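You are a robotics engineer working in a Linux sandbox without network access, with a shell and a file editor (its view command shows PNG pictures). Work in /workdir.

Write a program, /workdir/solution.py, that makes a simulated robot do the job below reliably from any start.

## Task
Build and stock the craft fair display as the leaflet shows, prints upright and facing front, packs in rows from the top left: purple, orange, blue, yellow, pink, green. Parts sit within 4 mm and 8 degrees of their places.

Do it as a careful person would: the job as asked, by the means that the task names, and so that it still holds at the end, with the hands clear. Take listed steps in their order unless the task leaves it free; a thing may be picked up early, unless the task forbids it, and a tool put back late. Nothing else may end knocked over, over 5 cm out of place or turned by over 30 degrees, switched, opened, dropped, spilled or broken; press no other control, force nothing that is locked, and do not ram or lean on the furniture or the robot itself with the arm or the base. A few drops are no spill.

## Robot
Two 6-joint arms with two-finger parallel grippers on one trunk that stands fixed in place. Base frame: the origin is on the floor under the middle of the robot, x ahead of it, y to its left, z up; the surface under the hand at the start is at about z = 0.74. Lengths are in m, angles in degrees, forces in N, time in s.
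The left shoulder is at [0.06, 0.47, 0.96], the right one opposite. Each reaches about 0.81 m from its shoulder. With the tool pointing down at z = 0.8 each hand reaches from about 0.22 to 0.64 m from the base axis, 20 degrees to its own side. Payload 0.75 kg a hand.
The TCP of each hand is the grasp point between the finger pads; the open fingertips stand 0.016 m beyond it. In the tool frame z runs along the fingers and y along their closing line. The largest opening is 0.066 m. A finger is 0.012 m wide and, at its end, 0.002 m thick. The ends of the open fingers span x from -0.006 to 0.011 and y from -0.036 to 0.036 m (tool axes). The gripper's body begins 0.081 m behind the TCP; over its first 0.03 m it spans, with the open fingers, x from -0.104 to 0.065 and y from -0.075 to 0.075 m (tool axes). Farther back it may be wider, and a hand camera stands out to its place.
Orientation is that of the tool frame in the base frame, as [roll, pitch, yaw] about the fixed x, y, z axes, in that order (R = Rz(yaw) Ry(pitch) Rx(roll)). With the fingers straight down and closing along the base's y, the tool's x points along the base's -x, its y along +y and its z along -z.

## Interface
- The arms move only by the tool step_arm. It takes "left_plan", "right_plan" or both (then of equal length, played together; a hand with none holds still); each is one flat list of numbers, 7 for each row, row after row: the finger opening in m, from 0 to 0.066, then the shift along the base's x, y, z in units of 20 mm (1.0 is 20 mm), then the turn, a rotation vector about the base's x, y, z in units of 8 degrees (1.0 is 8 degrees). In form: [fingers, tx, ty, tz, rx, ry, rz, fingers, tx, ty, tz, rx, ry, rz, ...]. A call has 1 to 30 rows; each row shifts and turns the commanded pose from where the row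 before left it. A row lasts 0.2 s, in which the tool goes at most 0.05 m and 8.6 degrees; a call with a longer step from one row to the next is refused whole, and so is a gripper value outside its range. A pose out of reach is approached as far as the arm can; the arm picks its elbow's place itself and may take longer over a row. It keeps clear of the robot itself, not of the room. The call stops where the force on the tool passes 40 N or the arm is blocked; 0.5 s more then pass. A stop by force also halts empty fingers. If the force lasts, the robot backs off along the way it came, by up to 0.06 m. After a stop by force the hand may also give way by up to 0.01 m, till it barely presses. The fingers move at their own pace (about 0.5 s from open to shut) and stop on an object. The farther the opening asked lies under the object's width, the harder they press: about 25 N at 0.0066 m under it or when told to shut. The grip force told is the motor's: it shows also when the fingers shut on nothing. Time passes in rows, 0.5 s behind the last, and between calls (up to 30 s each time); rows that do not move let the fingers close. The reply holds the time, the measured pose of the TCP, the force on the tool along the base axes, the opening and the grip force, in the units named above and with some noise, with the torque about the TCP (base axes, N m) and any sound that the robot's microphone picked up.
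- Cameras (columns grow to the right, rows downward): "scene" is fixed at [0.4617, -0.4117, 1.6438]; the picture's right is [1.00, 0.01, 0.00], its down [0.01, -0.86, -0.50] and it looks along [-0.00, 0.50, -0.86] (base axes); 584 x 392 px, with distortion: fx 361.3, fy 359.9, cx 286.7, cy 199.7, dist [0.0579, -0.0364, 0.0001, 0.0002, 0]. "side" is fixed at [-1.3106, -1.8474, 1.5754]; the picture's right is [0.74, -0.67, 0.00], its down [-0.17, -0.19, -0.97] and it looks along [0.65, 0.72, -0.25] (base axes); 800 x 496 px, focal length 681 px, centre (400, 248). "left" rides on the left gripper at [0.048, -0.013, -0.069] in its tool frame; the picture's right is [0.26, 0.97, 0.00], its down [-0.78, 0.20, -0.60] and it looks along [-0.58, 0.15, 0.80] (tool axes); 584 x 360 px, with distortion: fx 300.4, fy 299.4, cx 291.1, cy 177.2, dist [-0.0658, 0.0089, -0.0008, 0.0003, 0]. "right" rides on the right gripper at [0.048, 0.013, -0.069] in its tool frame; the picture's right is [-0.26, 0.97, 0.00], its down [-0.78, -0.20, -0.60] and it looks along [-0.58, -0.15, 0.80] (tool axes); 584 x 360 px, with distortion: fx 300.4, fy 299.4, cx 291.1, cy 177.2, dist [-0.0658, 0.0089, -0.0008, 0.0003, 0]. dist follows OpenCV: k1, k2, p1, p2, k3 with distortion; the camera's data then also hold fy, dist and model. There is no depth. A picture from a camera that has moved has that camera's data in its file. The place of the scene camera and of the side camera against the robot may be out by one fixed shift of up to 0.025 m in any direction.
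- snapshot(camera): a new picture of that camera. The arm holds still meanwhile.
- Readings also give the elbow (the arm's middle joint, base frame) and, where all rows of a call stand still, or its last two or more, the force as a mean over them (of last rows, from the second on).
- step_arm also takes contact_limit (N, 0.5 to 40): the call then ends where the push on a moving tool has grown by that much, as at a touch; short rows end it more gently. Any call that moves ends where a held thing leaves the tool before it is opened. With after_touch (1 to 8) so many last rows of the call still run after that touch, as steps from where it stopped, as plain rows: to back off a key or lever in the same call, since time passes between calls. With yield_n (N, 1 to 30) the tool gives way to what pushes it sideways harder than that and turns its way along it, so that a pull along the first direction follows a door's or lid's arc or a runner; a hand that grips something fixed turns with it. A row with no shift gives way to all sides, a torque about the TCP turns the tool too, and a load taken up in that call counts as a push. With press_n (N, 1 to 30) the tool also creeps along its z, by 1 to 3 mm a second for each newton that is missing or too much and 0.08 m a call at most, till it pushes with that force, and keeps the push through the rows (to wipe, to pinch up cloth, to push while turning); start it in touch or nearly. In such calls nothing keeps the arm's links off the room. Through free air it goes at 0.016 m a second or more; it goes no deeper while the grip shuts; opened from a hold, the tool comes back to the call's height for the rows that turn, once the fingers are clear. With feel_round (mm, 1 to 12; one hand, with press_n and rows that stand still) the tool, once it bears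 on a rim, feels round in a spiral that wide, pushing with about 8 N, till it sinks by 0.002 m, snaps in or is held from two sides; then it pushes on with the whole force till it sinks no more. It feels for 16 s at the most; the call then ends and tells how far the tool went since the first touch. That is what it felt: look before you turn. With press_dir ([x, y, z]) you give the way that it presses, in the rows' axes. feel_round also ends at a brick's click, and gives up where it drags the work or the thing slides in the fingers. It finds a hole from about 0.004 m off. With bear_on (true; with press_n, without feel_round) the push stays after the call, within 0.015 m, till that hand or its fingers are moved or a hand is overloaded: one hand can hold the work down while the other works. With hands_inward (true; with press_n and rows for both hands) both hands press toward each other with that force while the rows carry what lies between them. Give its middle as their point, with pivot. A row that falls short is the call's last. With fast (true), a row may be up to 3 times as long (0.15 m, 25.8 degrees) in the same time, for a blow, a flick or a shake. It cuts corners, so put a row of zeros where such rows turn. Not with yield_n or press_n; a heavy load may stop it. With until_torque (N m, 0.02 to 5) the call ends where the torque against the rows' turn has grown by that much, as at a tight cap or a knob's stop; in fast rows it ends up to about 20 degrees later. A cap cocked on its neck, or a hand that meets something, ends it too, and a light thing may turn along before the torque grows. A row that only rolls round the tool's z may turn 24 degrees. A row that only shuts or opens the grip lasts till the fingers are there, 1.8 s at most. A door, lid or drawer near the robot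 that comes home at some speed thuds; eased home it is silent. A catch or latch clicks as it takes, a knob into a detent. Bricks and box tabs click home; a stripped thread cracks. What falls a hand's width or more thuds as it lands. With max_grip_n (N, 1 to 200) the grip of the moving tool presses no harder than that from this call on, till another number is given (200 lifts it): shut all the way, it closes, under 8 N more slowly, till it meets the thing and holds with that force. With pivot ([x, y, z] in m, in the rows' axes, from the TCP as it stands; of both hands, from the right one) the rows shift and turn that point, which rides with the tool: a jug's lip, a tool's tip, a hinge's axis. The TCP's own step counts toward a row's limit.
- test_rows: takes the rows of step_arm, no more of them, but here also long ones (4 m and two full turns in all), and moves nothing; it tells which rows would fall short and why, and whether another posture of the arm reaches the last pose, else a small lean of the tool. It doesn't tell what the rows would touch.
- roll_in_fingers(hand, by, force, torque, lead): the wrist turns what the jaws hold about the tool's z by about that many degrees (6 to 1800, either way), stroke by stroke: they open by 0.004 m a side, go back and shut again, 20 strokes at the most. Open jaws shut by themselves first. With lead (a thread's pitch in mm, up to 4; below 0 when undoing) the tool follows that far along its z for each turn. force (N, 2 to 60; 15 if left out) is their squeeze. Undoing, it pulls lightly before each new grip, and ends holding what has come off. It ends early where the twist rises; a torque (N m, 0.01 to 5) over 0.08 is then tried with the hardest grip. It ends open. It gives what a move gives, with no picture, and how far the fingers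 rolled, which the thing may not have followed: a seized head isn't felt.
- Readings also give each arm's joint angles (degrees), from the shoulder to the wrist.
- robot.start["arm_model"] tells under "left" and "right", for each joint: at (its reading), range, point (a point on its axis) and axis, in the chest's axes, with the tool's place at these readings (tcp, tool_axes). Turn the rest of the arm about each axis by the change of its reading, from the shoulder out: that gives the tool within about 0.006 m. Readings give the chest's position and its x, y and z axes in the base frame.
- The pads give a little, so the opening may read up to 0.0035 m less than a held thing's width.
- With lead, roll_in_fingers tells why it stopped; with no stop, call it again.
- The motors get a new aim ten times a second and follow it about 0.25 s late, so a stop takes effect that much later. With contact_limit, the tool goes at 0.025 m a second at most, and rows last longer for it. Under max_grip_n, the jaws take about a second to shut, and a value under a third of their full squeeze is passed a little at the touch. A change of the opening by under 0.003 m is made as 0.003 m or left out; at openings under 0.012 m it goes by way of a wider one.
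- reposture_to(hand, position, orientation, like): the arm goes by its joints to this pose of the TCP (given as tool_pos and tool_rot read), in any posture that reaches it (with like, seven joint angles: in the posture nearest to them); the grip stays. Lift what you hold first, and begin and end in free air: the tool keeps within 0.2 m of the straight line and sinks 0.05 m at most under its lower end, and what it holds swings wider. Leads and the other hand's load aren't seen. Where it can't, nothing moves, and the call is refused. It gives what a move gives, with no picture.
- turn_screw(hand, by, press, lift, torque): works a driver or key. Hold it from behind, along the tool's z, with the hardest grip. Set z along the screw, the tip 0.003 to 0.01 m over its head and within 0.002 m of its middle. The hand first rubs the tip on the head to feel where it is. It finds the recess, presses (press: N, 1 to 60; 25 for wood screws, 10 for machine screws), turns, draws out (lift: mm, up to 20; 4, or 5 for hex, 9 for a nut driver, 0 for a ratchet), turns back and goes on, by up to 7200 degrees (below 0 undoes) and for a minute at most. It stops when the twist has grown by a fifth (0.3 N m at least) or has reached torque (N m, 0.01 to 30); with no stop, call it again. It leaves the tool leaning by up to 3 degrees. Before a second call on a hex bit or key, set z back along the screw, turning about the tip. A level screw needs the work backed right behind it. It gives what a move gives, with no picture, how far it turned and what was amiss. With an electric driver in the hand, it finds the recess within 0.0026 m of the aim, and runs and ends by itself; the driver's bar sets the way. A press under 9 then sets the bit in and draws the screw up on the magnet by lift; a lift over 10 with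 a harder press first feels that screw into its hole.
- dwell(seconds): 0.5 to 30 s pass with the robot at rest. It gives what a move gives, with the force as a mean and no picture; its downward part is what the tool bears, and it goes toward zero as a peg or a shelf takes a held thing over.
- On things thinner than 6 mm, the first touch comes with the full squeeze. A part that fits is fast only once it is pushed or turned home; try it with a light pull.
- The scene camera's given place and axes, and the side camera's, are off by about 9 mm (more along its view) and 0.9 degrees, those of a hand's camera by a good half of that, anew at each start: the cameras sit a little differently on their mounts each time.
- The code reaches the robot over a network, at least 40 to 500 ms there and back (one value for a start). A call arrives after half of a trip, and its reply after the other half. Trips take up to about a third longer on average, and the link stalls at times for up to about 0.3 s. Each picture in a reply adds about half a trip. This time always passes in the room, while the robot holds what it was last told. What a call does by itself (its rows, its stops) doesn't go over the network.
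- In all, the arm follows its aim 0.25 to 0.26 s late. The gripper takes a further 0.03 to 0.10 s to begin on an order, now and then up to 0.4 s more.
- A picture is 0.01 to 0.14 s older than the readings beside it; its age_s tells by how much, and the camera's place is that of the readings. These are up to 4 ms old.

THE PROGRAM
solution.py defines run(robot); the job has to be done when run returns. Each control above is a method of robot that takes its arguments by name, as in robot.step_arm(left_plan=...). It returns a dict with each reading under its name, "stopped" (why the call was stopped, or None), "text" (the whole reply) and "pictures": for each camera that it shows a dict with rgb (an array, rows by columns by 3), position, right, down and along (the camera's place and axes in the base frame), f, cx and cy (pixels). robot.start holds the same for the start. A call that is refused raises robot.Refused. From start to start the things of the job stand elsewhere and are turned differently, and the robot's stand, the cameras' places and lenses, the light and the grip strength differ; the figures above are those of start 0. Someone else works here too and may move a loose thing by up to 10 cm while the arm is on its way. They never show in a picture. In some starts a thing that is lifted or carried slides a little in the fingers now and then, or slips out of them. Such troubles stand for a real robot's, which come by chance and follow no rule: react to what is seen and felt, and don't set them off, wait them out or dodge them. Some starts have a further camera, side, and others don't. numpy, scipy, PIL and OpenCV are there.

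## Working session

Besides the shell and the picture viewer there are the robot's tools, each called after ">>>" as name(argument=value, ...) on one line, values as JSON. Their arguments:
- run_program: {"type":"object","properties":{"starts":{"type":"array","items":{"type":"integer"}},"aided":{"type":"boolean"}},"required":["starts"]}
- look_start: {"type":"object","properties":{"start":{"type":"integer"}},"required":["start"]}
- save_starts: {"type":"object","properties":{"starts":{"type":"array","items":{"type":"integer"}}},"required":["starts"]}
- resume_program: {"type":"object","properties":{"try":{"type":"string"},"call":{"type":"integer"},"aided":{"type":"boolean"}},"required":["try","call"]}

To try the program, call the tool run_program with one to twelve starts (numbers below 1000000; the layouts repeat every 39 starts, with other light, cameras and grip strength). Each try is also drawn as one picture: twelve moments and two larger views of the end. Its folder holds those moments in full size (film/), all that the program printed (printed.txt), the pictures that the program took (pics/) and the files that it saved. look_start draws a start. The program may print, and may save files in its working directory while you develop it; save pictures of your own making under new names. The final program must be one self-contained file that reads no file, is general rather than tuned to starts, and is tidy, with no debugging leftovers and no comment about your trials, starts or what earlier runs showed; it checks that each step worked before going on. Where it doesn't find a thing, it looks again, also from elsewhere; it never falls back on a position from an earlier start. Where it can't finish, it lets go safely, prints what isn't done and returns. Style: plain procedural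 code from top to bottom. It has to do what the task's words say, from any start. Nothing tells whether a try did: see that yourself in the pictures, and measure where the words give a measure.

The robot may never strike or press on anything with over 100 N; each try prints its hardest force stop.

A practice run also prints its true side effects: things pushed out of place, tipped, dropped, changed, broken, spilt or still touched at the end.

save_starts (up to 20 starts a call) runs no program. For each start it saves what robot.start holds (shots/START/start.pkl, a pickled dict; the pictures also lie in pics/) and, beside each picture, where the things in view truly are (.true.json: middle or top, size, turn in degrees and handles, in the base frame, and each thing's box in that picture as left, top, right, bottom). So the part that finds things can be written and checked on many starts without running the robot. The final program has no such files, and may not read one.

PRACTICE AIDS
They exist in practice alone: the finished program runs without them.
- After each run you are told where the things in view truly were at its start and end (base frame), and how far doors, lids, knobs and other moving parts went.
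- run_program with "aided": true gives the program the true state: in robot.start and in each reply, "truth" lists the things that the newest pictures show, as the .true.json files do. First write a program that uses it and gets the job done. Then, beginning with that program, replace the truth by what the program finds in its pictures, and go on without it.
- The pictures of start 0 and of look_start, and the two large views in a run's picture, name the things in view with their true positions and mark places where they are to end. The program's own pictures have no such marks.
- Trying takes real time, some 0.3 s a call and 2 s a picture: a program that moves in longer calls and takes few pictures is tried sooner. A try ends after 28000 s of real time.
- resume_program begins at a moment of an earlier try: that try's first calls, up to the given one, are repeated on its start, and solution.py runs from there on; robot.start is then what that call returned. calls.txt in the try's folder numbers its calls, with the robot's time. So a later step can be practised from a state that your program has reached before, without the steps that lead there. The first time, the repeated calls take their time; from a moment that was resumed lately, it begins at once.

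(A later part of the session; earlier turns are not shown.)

```bash
cd /workdir && cat src/60_look.py
```

```text
# ---------------------------------------------------------------- looking

DOUBT = {'stored': [0.6, 0.6, 0.3, 1.5, 1.5, 0.8], 'placed': [1, 1, 0.8, 2, 2, 1], 'loose': [3, 3, 1.5, 2, 2, 2.5],
         'held': [4, 0.8, 4, 1.5, 4, 1.5]}
UNTRIED_WAYS = np.array([0, -6, -6, -6.0])


class Setback(Exception):
    """A step did not come off; the job looks afresh and tries again."""


def on_table(world):
    return [p for p in world.parts if p.state in ('stored', 'loose', 'placed')]


def finger_items(chain, width):
    return [item(finger_shape(k), chain + [node(frame(Y * k * width / 2))], 'finger') for k in (-1, 1)]


def table_items(world, chain=()):
    return ([item(shape, chain, name) for name, shape in world.fixtures.items()]
            + [item(p.kind.shape, [*chain, *p.chain], p.name) for p in on_table(world)])


def arm_items(world, looking=None):
    items = []
    for arm in world.arms:
        items += finger_items([arm.node], arm.width)
        items += [item(shape, [node(F)], 'arm') for shape, F in zip(link_shapes(), arm_frames(arm, arm.q))]
        if arm is not looking:
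            items.append(item(palm_shape(arm.side), [arm.node], 'arm'))
        if arm.part:
            items.append(item(arm.part.kind.shape, arm.part.chain, arm.part.name))
    return items


def frozen(view, items):
    """The view with its camera, and these items, held as they are now."""
    return Bag(rgb=view.rgb, lens=view.lens, chain=[node(chain_frame(view.chain))],
               arms=[item(it.shape, [node(chain_frame(it.chain))], 'arm') for it in items])


def known_names(world):
    return set(world.fixtures) | {p.name for p in world.parts if p.state in ('stored', 'placed')}


def doubt(n, sigma, level=False):
    """Give a node a fresh prior about where it is now; with level, sigma is along the board's axes."""
    axes = carry_over(frame(R=n.T[:3, :3])) if level else np.eye(6)
    n.T0, n.cov = n.T, axes @ np.diag(np.square(sigma)) @ axes.T


def doubt_part(part):
    """Give a part a fresh prior; a loose one that lies nearly level is likely to lie quite level."""
    doubt(part.node, DOUBT[part.state], level=part.state != 'held')
    T = part.node.T
    up = T[:3, np.abs(T[2, :3]).argmax()]
    tilt = np.cross(up * np.sign(up[2]), Z)
    if part.state == 'loose' and length(tilt) < 0.2:
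        part.node.T0 = T @ from_six(np.r_[0, 0, 0, np.degrees(tilt @ T[:3, :3])])


def share_found(m, names):
    """The share of the named things' visible edge that the pictures bear out, and how much of it is visible."""
    rows = np.isin(m.name, list(names)) & ~m.faint if m else np.zeros(0, bool)
    return (m.found[rows].mean() if rows.any() else 0), rows.sum()


def evidence(m, part):
    """How much more of the part's edge is borne out than would be by chance."""
    return (m.found - np.where(m.faint, 0.35, 0.5))[m.name == part.name].sum() if m else -np.inf


def sees(m, part, least=0.6):
    share, amount = share_found(m, [part.name])
    return share > least and amount >= 12


def refutes(m, part):
    share, amount = share_found(m, [part.name])
    return share < (0.45 if part.state == 'loose' else 0.35) and amount >= 25


def hand_view(world, arm):
    picture = world.robot.snapshot(camera=arm.name)['pictures'][arm.name]
    camera = read_camera(picture)
    arm.stated_mounts.append(to_six(inv(arm.reading) @ camera))
    take_pose(arm, camera @ inv(from_six(np.median(arm.stated_mounts, 0))))
    arm.plan = [arm.q]
    return make_view(picture, [arm.node, arm.mount])


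def seek(views, part, tools, known, searches):
    """Search for the part near where it is thought to be, and farther off if it isn't plainly there.
    Each search has a reach, and an angle by which the part may have swivelled in the fingers."""
    free, best, first = [*tools, part.node], None, part.node.T
    for reach, swivel in searches:
        if swivel:
            part.node.T = part.node.T0 = spin(1, swivel) @ first
        m = fit(views, free, known | {part.name}, int(40 + 160 * reach), 3, tools, reach)
        if best is None or evidence(m, part) > evidence(best[0], part) + 3 * reach + 12 * bool(swivel):
            best = m, [(n.T, n.T0) for n in free]
        for n, poses in zip(free, best[1]):
            n.T, n.T0 = poses
        if sees(best[0], part, 0.86 if reach < 1 else 0.75 if reach < 2 and not swivel else 0.65):
            break
    return best[0]


def tell_way(views, part, tools, known):
    """Try the ways round in which the part looks nearly the same, and keep the one that this look
    and the earlier ones bear out best."""
    last, free = part.chain[-1], [*tools, part.node]
    first, trials, worths = [(n.T, n.T0) for n in [last, *free]], [], []
    for way in [np.eye(4), *part.kind.lookalikes]:
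        for n, poses in zip([last, *free], first):
            n.T, n.T0 = poses
        last.T, last.T0 = last.T @ way, last.T0 @ way
        worths.append(evidence(fit(views, free, known | {part.name}, 0), part))
        trials.append([(n.T, n.T0) for n in [last, *free]])
    part.ways = 0.7 * part.ways + np.maximum(np.array(worths) - max(worths), -40)
    best = part.ways.argmax()
    part.ways = np.roll(part.ways - part.ways.max(), -best)
    for n, poses in zip([last, *free], trials[best]):
        n.T, n.T0 = poses


def look(world, arms, parts=(), tries=30, touching=()):
    """Take a picture with each arm, and fit these arms and the parts to it, the first part most thoroughly.
    Gives the measurement, or None if the pictures don't show what is known to be there."""
    views = [hand_view(world, arm) for arm in arms]
    for view, arm in zip(views, arms):
        view.items = table_items(world) + arm_items(world, arm)
    everything = [*parts, *(p for p in on_table(world) if all(p is not q for q in parts))]
    before = [p.node.T for p in everything]
    for p in everything:
        doubt_part(p)
    carriers = [arm for arm in world.arms if any(arm is a for a in arms) or any(arm.part is p for p in parts)]
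    for arm in carriers:
        doubt_tool(arm)
        if any(arm is a for a in touching):
            arm.node.cov = arm.node.cov + np.diag(np.square(spread(0.8, 0.3)))
    tools, known = [arm.node for arm in carriers], known_names(world) - {p.name for p in parts}
    fit(views, tools, known, tries, 2)
    for p in parts[1:]:
        seek(views, p, tools, known, [(0.8, 0)])
    for p in parts[:1]:
        swivels = [(1, a * k) for a in (20, 40, 60, 80) for k in (-1, 1) if p.state == 'held']
        m = seek(views, p, tools, known, [(0.25, 0), (1, 0), (0.4, 0), (2.5, 0), *swivels])
        if p.kind.lookalikes and sees(m, p, 0.55):
            tell_way(views, p, tools, known)
    m = fit(views, tools + [p.node for p in everything], known | {p.name for p in everything}, 0)
    share, amount = share_found(m, known)
    sound = m is not None and (share > 0.55 or amount < 40)
    for k, (p, T) in enumerate(zip(everything, before)):
        if k >= len(parts) or not sound or not sees(m, p, 0.55):
            p.node.T = T
    for arm in carriers:
        if not sound:
            arm.node.T = arm.node.T0
        elif all(arm is not a for a in touching):
            learn_errors(arm)
    if sound:
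        m.views = [frozen(view, arm_items(world, arm)) for view, arm in zip(views, arms)]
    return m if sound else None


def calibrate_cameras(world):
    """Find how each hand's camera sits, from the outline of its fingers against the bright room."""
    views = {arm.name: [] for arm in world.arms}
    for k, (bend, opening) in enumerate([(45, 66), (45, 36), (25, 66), (60, 50), (30, 30), (70, 66)]):
        for arm in world.arms:
            set_opening(arm, opening)
            follow(arm, [arm.q, np.r_[PARKED[:4], bend, 25 * (k // 2)]])
        play(world)
        sure = k > 0
        for arm in world.arms:
            view = hand_view(world, arm)
            view.chain, view.items = [arm.mount], finger_items([], arm.width)
            views[arm.name].append(view)
            if k > 0:
                arm.mount.T = arm.mount.T0
                m = fit(views[arm.name], [arm.mount], tries=200, rounds=4)
                sure &= m is not None and m.found.mean() > 0.5 and np.sqrt(np.diag(m.cov)[:3]).max() < 0.7
        if sure:
            return


# ---------------------------------------------------------------- finding the board and the loose parts

MAT_HEIGHT = 748
CELL, FIELD = 3.0, ((-260, 280), (-570, 570))


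def cells(x, y, step):
    return np.stack(np.meshgrid(np.arange(*x, step), np.arange(*y, step), 0.0, indexing='ij'), -1)[:, :, 0]


def survey_view(view):
    """Note for each second pixel which known item it shows and how far off that is,
    and for each pixel whether known things account for an edge there."""
    h, w = view.rgb.shape[:2]
    pixels = np.stack(np.meshgrid(np.arange(0, w, 2), np.arange(0, h, 2)), -1)
    depth, which = cast(view, pixel_rays(view, pixels))
    view.depth = cv2.erode(np.minimum(depth, 1e4).astype(np.float32).reshape(pixels.shape[:2]), np.ones((3, 3)))
    view.shows = np.array([it.name for it in view.items] + [''])[which].reshape(pixels.shape[:2])
    busy = np.kron(~np.isin(view.shows, ['table', 'mat', 'base', '']), np.ones((2, 2), np.uint8))
    edged = [k for k, it in enumerate(view.items) if len(it.shape.p)]
    if edged:
        busy[tuple(np.round(edge_samples(view, edged, 1.5).pixel).astype(int).T[::-1])] = 1
    view.accounted = cv2.dilate(busy, np.ones((4, 4)))
    return view


def accounted(view, pixels):
    return cv2.remap(view.accounted, pixels.astype(np.float32), None, cv2.INTER_NEAREST) > 0


def laid_out(view, points):
    """The colours at a grid of points, which of them are in plain view, and their pixels."""
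    local = put(inv(chain_frame(view.chain)), points)
    pixels = project(view, local).astype(np.float32)
    depth = cv2.remap(view.depth, pixels / 2, None, cv2.INTER_NEAREST)
    return colours_at(view, pixels), in_picture(view, pixels) & (local[..., 2] > 20) & (local[..., 2] < depth + 6), pixels


def peaks(score, count, apart):
    """The rows and columns of the highest peaks of a map."""
    tops = np.argwhere(score >= cv2.dilate(score, np.ones((apart, apart))))
    return tops[np.argsort(-score[tuple(tops.T)])[:count]]


def scene_view(world, picture):
    """A picture of the scene camera, in the robot's frame."""
    for arm in world.arms:
        place_arm(arm, arm.shoulder)
    return frozen(make_view(picture, [node(read_camera(picture))]), arm_items(world))


def find_board(world, views):
    """Find the mat and the base in the scene camera's pictures, and tell the arms where they stand."""
    step, stated, total, count = 5, chain_frame(views[0].chain), 0, 1e-6
    area, patch = cells((50, 900), (-650, 850), step) + MAT_HEIGHT * Z, cells((-250, 250), (-500, 500), step)
    for view in views:
        view.items = view.arms
        survey_view(view)
        colours, plain, _ = laid_out(view, area)
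        bright = colours.mean(2) / np.percentile(colours.mean(2)[plain], 75)
        total, count = total + (np.clip(bright, 0.3, 0.8) - 0.55) * plain, count + plain
    yaws, matches = np.arange(-12, 13, 3), []
    for yaw in yaws:
        local = patch @ turn(Z, yaw)
        off_mat, off_base = box_distance(world.fixtures['mat'], local - Z), box_distance(world.fixtures['base'], local + Z)
        pattern = np.where(off_mat > 0, 1.0 * (off_mat < 30), -0.5) + 1.5 * (off_base == 0)
        matches.append(cv2.matchTemplate((total / count).astype(np.float32), pattern.astype(np.float32), cv2.TM_CCORR))
    best = 0.5, None
    for i, j in peaks(np.max(matches, 0), 4, 9):
        yaw = yaws[np.array(matches)[:, i, j].argmax()]
        board = node(frame(area[i, j] - patch[0, 0], turn(Z, yaw)), [20, 20, 20, 0.8, 0.8, 2])
        for view in views:
            view.items = view.arms + table_items(world, [board])
        share = share_found(fit(views, [board], known_names(world), 300, 4), ['mat', 'base'])[0]
        if share > best[0]:
            best = share, board.T
        if share > 0.75:
            break
    if best[1] is None:
        return False
    R = turn(Z, to_six(best[1])[5])
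    board = frame((stated[:3, 3] - R @ put(inv(best[1]), stated[:3, 3])) * [1, 1, 0] + MAT_HEIGHT * Z, R)
    for arm in world.arms:
        place_arm(arm, inv(board) @ arm.shoulder)
    return True


def furnish(world, views):
    for view in views:
        view.items = table_items(world) + view.arms


def survey(world, views):
    furnish(world, views)
    for view in views:
        survey_view(view)


def ground_under(world, points):
    """The height of the table, the mat or the base under the points."""
    over = [box_distance(world.fixtures[name], points * [1, 1, 0] + z * Z) == 0 for name, z in (('base', 1), ('mat', -1))]
    return np.select(over, [14, 0], -8)


def hue_and_strength(view, colours):
    """Hue in degrees and strength of colours, as they would be in white light."""
    white = np.median(view.rgb[::2, ::2][view.shows == 'table'], 0) if (view.shows == 'table').sum() > 200 else np.ones(3)
    hsv = cv2.cvtColor((colours / white * white.mean()).reshape(-1, 1, 3).astype(np.float32), cv2.COLOR_RGB2HSV)
    hsv = hsv.reshape(colours.shape)
    return hsv[..., 0], hsv[..., 1] * np.clip((hsv[..., 2] - 50) / 40, 0, 1)


def likeness(view, colours, hue):
    found, strength = hue_and_strength(view, colours)
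    return np.exp(-(((found - hue + 180) % 360 - 180) / 22) ** 2) * np.clip(strength / 0.3, 0, 1) ** 2


def colour_votes(views, part):
    """How much of each of the packs' colours the part shows."""
    votes = np.full(len(PACK_HUES), 0.1)
    for view in views:
        colours = view.rgb[::2, ::2][view.shows == part.name]
        if len(colours):
            votes += [likeness(view, colours, hue).sum() for hue in PACK_HUES.values()]
    return votes / votes.sum()


def outline_guesses(world, views, kind, rest, count):
    """Poses at which the pictures show an outline like that of the part's top, when it lies turned by rest."""
    low = put(rest, np.vstack(kind.shape.solids))[:, 2].min()
    rest = raised(rest, -low)
    rest[:2, 3] -= put(rest, kind.shape.centre)[:2]
    points, along = put(rest, kind.shape.p), kind.shape.along @ rest[:3, :3].T
    top = (points[:, 2] > points[:, 2].max() - 0.5) & (np.abs(along[:, 2]) < 0.1)
    area = cells(*FIELD, CELL)
    area[..., 2] = ground_under(world, area)
    total, weight = 0, 1.0
    for view in views:
        colours, plain, pixels = laid_out(view, area + points[:, 2].max() * Z)
        gx, gy = (cv2.Sobel(np.log(colours + 40), cv2.CV_32F, *d) / 4 for d in ((0, 1), (1, 0)))
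        slope = ((gx + 1j * gy) ** 2).mean(2)
        plain = cv2.erode((plain & ~accounted(view, pixels)).astype(np.uint8), np.ones((3, 3)))
        total, weight = total + plain * slope / (np.abs(slope) + 0.1 ** 2), weight + plain
    field = cv2.GaussianBlur(np.dstack([(total / weight).real, (total / weight).imag]).astype(np.float32), (0, 0), 0.8)
    half, yaws, matches = int(kind.shape.radius / CELL) + 2, np.arange(0, 360, 2.0), []
    field = cv2.copyMakeBorder(field, *[half] * 4, cv2.BORDER_CONSTANT)
    for R in turn(Z, yaws):
        across = -((along[top] @ R.T) @ [1, 1j, 0]) ** 2
        pattern = np.zeros((2 * half + 1, 2 * half + 1, 2), np.float32)
        np.add.at(pattern, tuple(np.round((points[top] @ R.T)[:, :2] / CELL + half).astype(int).T), np.c_[across.real, across.imag])
        matches.append(cv2.matchTemplate(field, pattern, cv2.TM_CCORR))
    best, way = np.max(matches, 0), np.argmax(matches, 0)
    return [frame(area[i, j], turn(Z, yaws[way[i, j]])) @ rest for i, j in peaks(best, count, 7)]


def spray_guesses(world, views, kind, rest, count):
    """Poses at which the pictures show purple where the spray's collar and cap would be."""
    rest = raised(rest, -put(rest, corners((-17, 17), (-17, 17), (0, 58)))[:, 2].min())
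    rest[:2, 3] -= put(rest, 84 * Z)[:2]
    area = cells(*FIELD, CELL)
    area[..., 2] = ground_under(world, area)
    total, weight = 0, 2.0
    for view, height in itertools.product(views, (70, 76, 92)):
        colours, plain, pixels = laid_out(view, area + put(rest, height * Z))
        bare = cv2.remap(np.isin(view.shows, [*world.fixtures, '']).astype(np.uint8), pixels / 2, None, cv2.INTER_NEAREST)
        total, weight = total + likeness(view, colours, PACK_HUES['purple']) * plain * bare, weight + plain * bare
    score = cv2.GaussianBlur((total / weight).astype(np.float32), (0, 0), 2.5)
    return [frame(area[i, j], R) @ rest for i, j in peaks(score, count, 9) if score[i, j] > 0.08
            for R in turn(Z, np.arange(0, 360, 22.5))]


def try_pose(world, views, part, pose, state='loose'):
    """Fit the part to the views from a guess. Gives the evidence for it, whether that suffices, and the pose."""
    set_down(part, pose, state)
    half = part.kind.shape.half
    doubt(part.node, np.r_[4, 4, 4, np.clip(230 / np.sqrt(half @ half - half ** 2), 2, 12)] if state == 'loose' else DOUBT[state])
    furnish(world, views)
    m = fit(views, [part.node], {part.name}, 40)
    part.state, part.ways = 'missing', UNTRIED_WAYS
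    for v in np.unique(m.view) if m and state == 'loose' and part.sort != 'spray' else ():
        m.name[np.flatnonzero(m.view == v)[accounted(views[v], m.pixel[None, m.view == v])[0]]] = ''
    return evidence(m, part), sees(m, part, 0.65) and evidence(m, part) > 12, part.node.T, state


def stands_free(world, part, pose):
    """Whether the part could lie at this pose without going through anything else."""
    others = [p for p in on_table(world) if p is not part]
    points, middle = put(raised(pose, 5), part.kind.cloud.bundles), put(pose, part.kind.shape.centre)
    solids = [(shape, np.eye(4)) for shape in world.fixtures.values()] + bulks(others)
    return (all(distance_to(shape, put(inv(T), points)).min() > -2.5 for shape, T in solids)
            and all(length(put(pose_of(p), p.kind.shape.centre) - middle) > 12 for p in others if p.kind is part.kind))


def find_parts(world, views, jobs):
    """Search the views for the missing parts: first where they belong, then everywhere."""
    def take_best(part, guesses):
        found = [try_pose(world, views, part, pose, state) for pose, state in guesses
                 if stands_free(world, part, raised(pose, 10))]
        for _, enough, pose, state in sorted(found, key=lambda f: -f[0]):
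            if enough and stands_free(world, part, pose):
                set_down(part, pose, state)
                return survey(world, views)

    survey(world, views)
    for part in [p for p in world.parts if p.state == 'missing' and p.seen]:
        places = [part.home] * bool(part.home) + [job for job in jobs if job.sort == part.sort and not job.part]
        take_best(part, [(place.goal, place.state) for place in places])
    for sort, kind in world.kinds.items():
        search, count = (spray_guesses, 2) if sort == 'spray' else (outline_guesses, 4)
        for part in [p for p in world.parts if p.sort == sort and p.state == 'missing']:
            for rests in kind.rests:
                if part.state == 'missing':
                    take_best(part, [(pose, 'loose') for rest in rests for pose in search(world, views, kind, rest, count)])
            if part.state == 'missing':
                break
```

```bash
cd /workdir && cat src/90_run.py src/80_skill.py
```

```text
# ---------------------------------------------------------------- the job

MOST_STEPS, MOST_SETBACKS = 80, 7


def make_part(world, kind, name, pose=None):
    part = Bag(kind=world.kinds[kind], sort=kind, name=name, state='missing', node=node(np.eye(4)), job=None, colour=None,
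               home=None, seen=False, ways=UNTRIED_WAYS)
    part.chain = [part.node]
    if pose is not None:
        set_down(part, pose, 'stored')
        part.home = Bag(goal=pose, state='stored', rests_on=[])
    return part


def set_down(part, pose, state):
    part.node, part.state = node(pose), state
    part.chain = [part.node]


def make_world(robot):
    world = Bag(robot=robot, fixtures=fixture_shapes(), kinds=part_kinds(), effort=0,
                room=room_shapes(), stand=block((-300, 190), (-600, 600), (600, 838), DARK),
                arms=[make_arm(robot.start, 'left', -1), make_arm(robot.start, 'right', 1)])
    world.parts = [make_part(world, 'side', f'side {k + 1}', frame(p)) for k, p in enumerate(RACKS)]
    world.parts += [make_part(world, 'pack', f'pack {k + 1}', frame(p)) for k, p in enumerate(PACK_HOLDERS)]
    world.parts += [make_part(world, 'shelf', f'shelf {k + 1}') for k in range(3)]
    world.parts += [make_part(world, 'sign', 'sign', frame(SIGN_HOLDER)), make_part(world, 'spray', 'spray'),
                    make_part(world, 'tag', 'tag', frame(TAG_HOLDER))]
    return world


def make_jobs():
    """The leaflet's steps, in its order."""
    def job(name, sort, goal, rests_on=(), colour=None):
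        return Bag(name=name, sort=sort, goal=goal, rests_on=list(rests_on), colour=colour, state='placed', part=None,
                   askew=False, setbacks=0)

    sides = [job(f'{name} side', 'side', frame((0, y, 3))) for name, y in zip(('left', 'right'), SIDE_SLOTS)]
    shelves = [job(f'{name} shelf', 'shelf', frame((x, 0, z - NOTCH_DEPTH)), sides)
               for name, (x, z) in zip(('bottom', 'middle', 'top'), STEPS)]
    packs = []
    for k, colour in enumerate(PACK_HUES):
        shelf = shelves[2 - k // 2]
        slot = shelf.goal @ frame((0, 40 - 80 * (k % 2), SHELF_HEIGHT - PACK_DEPTH))
        packs.append(job(f'{colour} pack', 'pack', slot, [shelf], colour))
    return [*sides, *shelves, job('sign', 'sign', frame(SIGN_SLOT), sides), *packs,
            job('tester spray', 'spray', frame(POCKET, turn(Z, -90))), job('price tag', 'tag', frame(TAG_SLOT))]


def plan_held(world, arm, job, ends):
    """How the held part gets to its goal: straight from this hand, with its way round, or by a handover."""
    part, grip = arm.part, held_grip(arm)
    costs = [station_costs(arm, part.kind, grip, job.goal @ spin(2, t), part.kind.depth + HOVER, standing(world))[0][0]
             for t in part.kind.turns]
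    limit = min(min(costs), 90)
    plan = Bag(taken=None, way=part.kind.turns[np.argmin(costs)]) if min(costs) < 90 else None
    for twice in (False, True):
        if limit > ends[arm.name].cost.min() + 3 * HANDOVER_COST * (1 + twice) or plan is None:
            found = plan_from(world, part, arm, grip, np.zeros(1), arm.q[None], ends, limit, twice)
            if found:
                plan, limit = found, found.cost
    if plan is None:
        raise Setback(f'no way to bring the {part.name} to its place')
    return plan


def holder(world):
    return next((arm for arm in world.arms if arm.part), None)


def ends_of(world, part, job):
    return ends_for(world, part, job.goal, part.kind.depth + HOVER, standing(world, part))


def bring(world, job, ends):
    """Bring the held part to the job's goal, from hand to hand if need be."""
    for _ in range(4):
        plan = plan_held(world, holder(world), job, ends)
        if not plan.taken:
            return put_in(world, holder(world), job, plan.way)
        hand_over(world, plan)
    raise Setback('no grip reaches the place')


def put_back(world, jobs):
    """Put the held part into its holder, or else on a free spot of the mat."""
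    part = holder(world).part
    place = part.home or free_spot(world, jobs, part)
    bring(world, place, ends_of(world, part, place))


def surroundings_at(world, jobs, part):
    """What will stand on the table when the part's turn comes at the latest."""
    earlier = jobs[:max(k for k, job in enumerate(jobs) if job.sort == part.sort)]
    staying = [p for p in on_table(world) if p is not part and all(p.sort != job.sort for job in earlier)]
    return fixed(world) + bulks(staying) + [(world.kinds[job.sort].bulk, job.goal) for job in earlier]


def ease(world, part, pose, obstacles):
    """The price of the easiest grip on the part."""
    return min(100, *((cost + grip_costs(part.kind, grips)).min() for _, grips, cost, _ in ways_to_take(world, part, pose, obstacles)))


def in_the_way(world, jobs, part):
    """Whether the part lies where the display is to stand, or would be shut in by it."""
    pose, room = pose_of(part), np.full(1, 20.0)
    close_in(room, part.kind.cloud, pose[None], [(world.kinds[job.sort].bulk, job.goal) for job in jobs if not job.part])
    return room[0] < 20 or ease(world, part, pose, surroundings_at(world, jobs, part)) > ease(world, part, pose, standing(world, part)) + 12


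def free_spot(world, jobs, part):
    """A place on the mat where the part can stand till it is needed."""
    rng, count = np.random.default_rng(world.effort), 400
    poses = frame(rng.uniform([-165, -410, 0], [20, 410, 0], (count, 3)), turn(Z, -90 * (part.sort == 'spray')))
    room = np.minimum(420 - np.abs(poses[:, 1, 3]) - part.kind.shape.half[1] + 60, 75)
    close_in(room, part.kind.cloud, poses, standing(world, part)[2:] + [(world.kinds[job.sort].bulk, job.goal) for job in jobs])
    order = np.argsort(np.abs(poses[:, 1, 3] - pose_of(part)[1, 3]) / 30 + 30 * (np.abs(poses[:, 1, 3]) < 180) - room)
    later = surroundings_at(world, jobs, part)
    pose = next((poses[k] for k in order[:10] if room[k] > 15 and ease(world, part, poses[k], later) < 8), poses[order[0]])
    return Bag(goal=pose, state='loose', rests_on=[])


def carry(world, plan, place, ends):
    pick_up(world, plan)
    if plan.taken:
        hand_over(world, plan)
    bring(world, place, ends)


def clear_the_way(world, jobs, job):
    """Move a loose part to a free spot if the job would shut it in. Tells whether one was moved."""
    for part in on_table(world):
        if part.state == 'loose' and not part.home and part.sort != job.sort and in_the_way(world, jobs, part):
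            place = free_spot(world, jobs, part)
            ends = ends_of(world, part, place)
            plan = plan_pick(world, [part], ends, 60)
            if plan:
                carry(world, plan, place, ends)
                return True
    return False


def do_job(world, jobs, job):
    def suits(part):
        return part.sort == job.sort and part.colour == job.colour and not part.job

    if holder(world) and (not suits(holder(world).part) or job.setbacks % 4 == 3):
        put_back(world, jobs)
    if holder(world):
        part = holder(world).part
        bring(world, job, ends_of(world, part, job))
    elif job.setbacks < 3 and clear_the_way(world, jobs, job):
        return
    else:
        parts = [p for p in on_table(world) if suits(p)]
        if not parts:
            raise Setback('the part is not found')
        urgent = [p for p in parts if p.state != 'stored' and len(parts) > 1 and in_the_way(world, jobs, p)]
        ends = ends_of(world, (urgent or parts)[0], job)
        plan = plan_pick(world, urgent, ends) or plan_pick(world, parts, ends)
        if plan is None:
            raise Setback('no way to take the part')
        part = plan.part
        carry(world, plan, job, ends)
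    job.part, job.askew, part.job = part, False, job


def overview(world, views, times, reach=0, tries=30):
    """Add views from above till each spot of the mat, and as far as reach around it, is in so many of them."""
    spots = cells((-205 - reach / 5, 160 + reach * 0.7), (-450 - reach, 460 + reach), 28)
    spots[..., 2] = ground_under(world, spots) + 20
    for step in range(5):
        survey(world, views)
        short = (np.full(spots.shape[:2], times) - sum(laid_out(view, spots)[1] for view in views)).clip(0)
        short *= np.all([distance_to(shape, put(inv(T), spots)) > 12 for shape, T in standing(world)[3:]], 0)
        arms = []
        for arm in world.arms:
            points = np.repeat(spots.reshape(-1, 3), (short * (spots[..., 1] * arm.side < 0)).ravel(), 0)
            other, world.effort = other_arm(world, arm), world.effort + 1
            if len(points) > 5 * times or (tries > 100 and len(arm.fixes) < 3):
                points = points if len(points) else spots.reshape(-1, 3)
                q = find_view(world, arm, points[::1 + len(points) // 200], 330, 450, swept_by(other, other.plan[-1:]), (50, 90), 3)
                if q is not None:
                    go_empty(world, arm, q, WIDE_OPEN)
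                    arms.append(arm)
        if not arms:
            break
        move(world)
        for arm in arms:
            m = look(world, [arm], tries=tries)
            views += m.views if m else []
    return views


def get_bearings(world):
    """Learn how the cameras sit and where the arms stand at the board. Gives views of the whole table."""
    scenes = [scene_view(world, world.robot.start['pictures']['scene'])]
    calibrate_cameras(world)
    for attempt in range(4):
        scenes.append(scene_view(world, world.robot.snapshot(camera='scene')['pictures']['scene']))
        if find_board(world, scenes):
            views = overview(world, [], 2, tries=400)
            if all(len(arm.fixes) >= 2 for arm in world.arms):
                return views
        for arm in world.arms:
            follow(arm, [arm.q, PARKED - [25, 15 + 8 * attempt, 0, 0, 0, 0]])
        move(world)
    raise Setback('the board is not found')


def review(world, jobs, views):
    """Check the parts on the table against the views, and which of the jobs are done."""
    for part in on_table(world):
        was, state = pose_of(part), part.state
        doubt_part(part)
        furnish(world, views)
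        m = seek(views, part, [], set(), [(0.25, 0), (1, 0), (3, 0)])
        shift = length(put(pose_of(part), part.kind.cloud.bundles) - put(was, part.kind.cloud.bundles)).max()
        if not sees(m, part) or (state != 'loose' and shift < 3):
            set_down(part, was, 'missing' if refutes(m, part) else state)
        part.seen = True
    for job in reversed(jobs):
        fitting = [p for p in on_table(world) if p.sort == job.sort and p.colour == job.colour and in_place(p, job)]
        laden = job.part and any(j.part and any(job is under for under in j.rests_on) for j in jobs)
        job.part, job.askew = fitting[0] if fitting else job.part if laden else None, not fitting
        if job.part:
            set_down(job.part, way_round(job.part, job.goal), 'placed')
    for part in world.parts:
        part.job = next((job for job in jobs if job.part is part), None)


def tell_colours(world, views):
    packs = [p for p in on_table(world) if p.sort == 'pack' and p.state != 'placed']
    taken = [p.colour for p in world.parts if p.sort == 'pack' and p.state in ('placed', 'held')]
    survey(world, views)
    votes = np.array([colour_votes(views, p) for p in packs]).reshape(-1, len(PACK_HUES))
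    for i, j in zip(*linear_sum_assignment(votes - 9 * np.isin(list(PACK_HUES), taken), maximize=True)):
        packs[i].colour = list(PACK_HUES)[j]


def take_stock(world, jobs, views=None):
    """Look over the whole table, and from further places for as long as a part is missing."""
    views = views or overview(world, [], 1)
    for times in (2, 3, None):
        review(world, jobs, views)
        find_parts(world, views, jobs)
        tell_colours(world, views)
        if times is None or all(p.state != 'missing' for p in world.parts):
            return review(world, jobs, views)
        overview(world, views, times, 100)


def build(world, jobs):
    take_stock(world, jobs, get_bearings(world))
    stale = False
    for _ in range(MOST_STEPS):
        job = next((job for job in jobs if not job.part), None)
        try:
            if stale or job is None:
                get_clear(world)
                if not holder(world):
                    take_stock(world, jobs)
                stale = False
                if all(job.part for job in jobs):
                    return
            elif job.setbacks >= MOST_SETBACKS:
                return
            else:
                world.effort = job.setbacks
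                do_job(world, jobs, job)
        except Setback as setback:
            print(f'{job.name if job else "last check"}: {setback}')
            stale, world.effort = True, world.effort + 1
            if job:
                job.setbacks += 1


def withdraw(world, jobs):
    """Put down what is still held, and take the hands clear of the table."""
    for world.effort in range(3):
        try:
            get_clear(world)
            if holder(world):
                put_back(world, jobs)
            for arm in world.arms:
                travel(world, arm, PARKED)
            return move(world)
        except Setback as setback:
            print(f'withdrawing: {setback}')


def run(robot):
    world, jobs = make_world(robot), make_jobs()
    try:
        build(world, jobs)
    except Setback as setback:
        print(setback)
    withdraw(world, jobs)
    undone = [job.name for job in jobs if not job.part or job.askew]
    print('Not done: ' + ', '.join(undone) if undone else 'The display is built and stocked.')


# ---------------------------------------------------------------- handling

def move(world, touching=()):
    """Play the queued rows. A stop or a lost part is a setback."""
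    stopped = play(world, touching)
    for arm in world.arms:
        if arm.part and arm.width < 0.5 * arm.held_width:
            part, arm.grip_width = let_go(arm, 'missing'), None
            raise Setback(f'the {part.name} has slipped out')
    if stopped:
        raise Setback(f'stopped: {stopped}')


def take_hold(arm, part, grip):
    """Note that the part rides on the arm now; the pads have centred it and set it square to them."""
    nominal = inv(grip.T[0] @ frame(PAD))
    slip = to_six(inv(arm.node.T @ frame(PAD)) @ pose_of(part) @ inv(nominal)) * [1, 0, 1, 0, 1, 0]
    part.node, part.state = node(from_six(slip)), 'held'
    part.chain = [arm.node, node(frame(PAD)), part.node, node(nominal)]
    arm.part, arm.held_width = part, arm.width


def let_go(arm, state):
    part, arm.part = arm.part, None
    set_down(part, pose_of(part), state)
    return part


def stand_off(arm, T, width, obstacles, least=BACK):
    """How far behind the grip T the hand is clear, and whether its fingers can open wide there."""
    backs = np.arange(BACK, 115, 12.0)
    q = joints_for(arm, np.array([drawn_back(T, back) for back in backs]))
    narrow, wide = (room_for(arm, q, obstacles, 18, opening) for opening in (opening_for(width), WIDE_OPEN))
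    usable = np.cumprod(np.r_[True, (np.isfinite(posture_cost(q)) & (narrow > 2.5))[1:]])
    k = np.argmax(usable * (100 + narrow + 4 * (wide > 14) - 0.06 * np.abs(backs - least)))
    return backs[k], WIDE_OPEN if wide[k] > 14 else opening_for(width)


def go_empty(world, arm, goal, opening, then=()):
    """Queue a move of an empty hand; its fingers open further only at the end."""
    arm.opening = min(arm.opening, opening)
    travel(world, arm, goal, then)
    arm.opening = opening
    for row in arm.rows[-2:]:
        row[0] = opening / 1000
    pause(arm, 1)


def close_on(world, arm, part, grip):
    """Put the open fingers round the part and shut them. Tells whether they have stopped on it."""
    T, width = pose_of(part) @ grip.lean @ grip.T[0], grip.width[0]
    tips, spare = corners((-5, 10), (0,), (-5, 16)), opening_for(width) - width
    arm.grip_width = width
    set_opening(arm, opening_for(width), 1)
    glide(arm, drawn_back(T, 27))
    move(world)
    line_up(world, arm, drawn_back(T, 27), tips, T[:3, :3], [3, np.clip(spare / 4, 1.2, 2.5), 6], 3)
    glide(arm, T, 8)
    move(world)
    line_up(world, arm, T, tips, T[:3, :3], [2, min(spare / 5, 1.2), 2], 2 + 2 * bool(grip.sink))
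    if grip.sink:
        glide(arm, drawn_back(T, -grip.sink), 3)
        move(world, [arm])
    set_opening(arm, 0, 2)
    move(world, [arm])
    return -4 < arm.width - width < 3 and arm.width > 0.8


def back_off(world, arm):
    """Open the fingers and draw them straight back till they are clear."""
    width, other, arm.grip_width = arm.grip_width, other_arm(world, arm), None
    set_opening(arm, opening_for(width), 2)
    move(world, [arm])
    back = stand_off(arm, arm.node.T, width, standing(world) + swept_by(other, [other.q]))[0]
    glide(arm, drawn_back(arm.node.T, back), 12)
    move(world)


def pick_up(world, plan):
    arm, part, grip = plan.arm, plan.part, plan.grip
    T, lift = pose_of(part) @ grip.lean @ grip.T[0], lift_for(part)
    back, opening = stand_off(arm, T, grip.width[0], standing(world), BACK + 12)
    go_empty(world, arm, joints_for(arm, drawn_back(T, back)), opening, [joints_for(arm, T)])
    move(world)
    nearby = [p for p in on_table(world) if p.state == 'loose' and p is not part
              and distance_to(p.kind.bulk, put(inv(pose_of(p)) @ T, PAD)) < 180]
    was, m = pose_of(part), look(world, [arm], [part] + nearby)
    if not sees(m, part):
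        set_down(part, was, part.state)
        if part.state != 'stored' or not m or refutes(m, part):
            raise Setback(f'the {part.name} is not seen where it was')
    if world.effort < 2 and any(refutes(m, p) for p in nearby):
        raise Setback('something has been moved')
    cost = station_costs(arm, part.kind, grip, pose_of(part), lift, standing(world, part))[0][0]
    if gap(was, pose_of(part))[1] > 30 or cost > 3 * plan.cost + 20:
        raise Setback(f'the {part.name} needs another grip')
    if not close_on(world, arm, part, grip):
        raise Setback(f'the grip on the {part.name} has missed')
    take_hold(arm, part, grip)
    glide(arm, raised(arm.node.T, lift), 8)
    move(world)


def hand_over(world, plan):
    giver, taker, part, grip = plan.arm, other_arm(world, plan.arm), plan.part, plan.taken
    T, meeting = plan.meeting @ grip.T[0], joints_for(giver, plan.meeting @ inv(in_hand(giver)))
    back, opening = stand_off(taker, T, grip.width[0], standing(world) + swept_by(giver, [meeting]), BACK + 24)
    travel(world, giver, meeting, [meeting])
    go_empty(world, taker, joints_for(taker, drawn_back(T, back)), opening)
    move(world)
    if not sees(look(world, [taker, giver], [part]), part):
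        raise Setback(f'the {part.name} is not seen in the hand')
    if gap(plan.meeting, pose_of(part))[1] > 30 or hands_room(giver, held_grip(giver), grip)[0] < 2:
        raise Setback(f'the {part.name} has slid too far to be handed over')
    if not close_on(world, taker, part, grip):
        raise Setback(f'the other hand has missed the {part.name}')
    let_go(giver, 'held')
    take_hold(taker, part, grip)
    back_off(world, giver)


def aim_of(job):
    """The job's goal, shifted as far as what it rests on stands off its own place."""
    shifts = [np.zeros(3)] * (not job.rests_on)
    for under in job.rests_on:
        point, half = job.goal[:3, 3].copy(), under.part.kind.shape.half[1]
        point[1] = np.clip(point[1], *around(under.goal[1, 3], half))
        shifts.append(put(pose_of(under.part) @ inv(under.goal), point) - point)
    return frame(np.mean(shifts, 0) * [1, 1, 0]) @ job.goal


def way_round(part, goal):
    """Of the part's equal ways round, the pose that is nearest to the goal."""
    return min((pose_of(part) @ spin(2, t) for t in part.kind.turns), key=lambda T: gap(T, goal)[1])


def in_place(part, job):
    points, T = np.vstack([part.kind.seat, part.kind.shape.centre]), way_round(part, job.goal)
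    return length(put(T, points) - put(job.goal, points)).max() < 3.8 and gap(T, job.goal)[1] < 7


def watch_post(world, watcher, points, others):
    """A posture from which an empty hand's camera sees the points."""
    for near, far in [(130, 230), (230, 380)]:
        q = find_view(world, watcher, points, near, far, others)
        if q is not None:
            return q
    raise Setback('no place to look from')


def put_in(world, arm, job, way):
    """Lower the held part into its place while the other hand watches, let go, and look how it sits."""
    part, kind, watcher = arm.part, arm.part.kind, other_arm(world, arm)
    supports = [under.part for under in job.rests_on]
    gates = [0] if job.state == 'loose' else kind.gates

    def tool_for(height):
        return raised(aim_of(job), height) @ spin(2, way) @ inv(in_hand(arm))

    def observe(touching=()):
        was, m = pose_of(part), look(world, [watcher, arm], [part] + supports, touching=touching)
        if gap(was, pose_of(part))[1] > 30:
            raise Setback(f'the {part.name} is held another way round')
        if not touching and any(refutes(m, p) for p in supports):
            raise Setback(f'what the {part.name} is to rest on is not in its place')
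        return sees(m, part, 0.55)

    def miss():
        return put(pose_of(part) @ spin(2, -way), kind.seat) - put(aim_of(job), kind.seat)

    def lower(T, touching=()):
        glide(arm, T, 4)
        move(world, touching)

    def pass_gate(gate):
        nudge = np.zeros(3)
        for radius in (0, 0, 1.5, 0, 2.5):
            T = frame(nudge) @ tool_for(max(gate - 7, -2.5))
            if radius:
                add_rows(arm, joints_for(arm, frame(radius * turn(Z, np.arange(1, 9) * 60.0) @ X) @ T))
            lower(T, [arm])
            if miss()[:, 2].mean() < max(gate - 4, 1.8):
                return True
            nudge = np.clip(nudge - 0.8 * miss().mean(0) * [1, 1, 0], -3, 3)
        return False

    above = tool_for(gates[0] + HOVER)
    poses = [stand_by(arm, above, standing(world)), above, tool_for(0), drawn_back(tool_for(0), BACK)]
    stops = list(joints_for(arm, np.array(poses)))
    points = put(raised(job.goal, gates[0] + 4), np.vstack([kind.seat, kind.shape.centre]))
    post = watch_post(world, watcher, points, swept_by(arm, stops))
    travel(world, arm, stops[0], stops, post)
    go_empty(world, watcher, post, WIDE_OPEN)
    move(world)
    for attempt in range(4):
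        if not observe():
            raise Setback(f'the {part.name} is not seen in the hand')
        glide(arm, tool_for(gates[0] + HOVER), 10)
        lower(tool_for(gates[0] + 11))
        for k in range(4):
            lower(tool_for(gates[0] + 5 - min(k, 1)))
            if np.abs(miss()[:, :2]).max() < 0.9 + 0.3 * k:
                break
        if all(pass_gate(gate) for gate in gates) and miss()[:, 2].mean() > 1.8:
            lower(tool_for(-2), [arm])
        if observe([arm]) and miss()[:, 2].max() < max(gates[-1] - 4, 2.2) and np.abs(miss()[:, :2]).max() < 4.5:
            break
        glide(arm, raised(arm.node.T, gates[0] + HOVER - miss()[:, 2].min()), 8)
        move(world)
    else:
        raise Setback(f'the {part.name} does not go in')
    if miss()[:, 2].min() > 2.5:
        lower(tool_for(-1), [arm])
    let_go(arm, job.state)
    set_down(part, way_round(part, job.goal), job.state)
    back_off(world, arm)
    m = look(world, [watcher, arm], [part] + supports)
    if job.state != 'loose' and not (sees(m, part, 0.55) and in_place(part, job)):
        raise Setback(f'the {part.name} does not sit right')


def get_clear(world):
    """After a setback: take open fingers off what they are round, and lift what is held clear of the rest."""
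    for arm in world.arms:
        arm.rows, arm.plan = [], [arm.q]
    for arm in world.arms:
        if arm.grip_width and not arm.part:
            back_off(world, arm)
    for arm in world.arms:
        if arm.part:
            lifts, room = np.arange(0, 70, 6.0), np.full(12, 10.0)
            close_in(room, arm.part.kind.cloud, frame(lifts[:, None] * Z) @ pose_of(arm.part), standing(world))
            if room.argmax():
                glide(arm, raised(arm.node.T, lifts[room.argmax()] + 6), 8)
                move(world)
```

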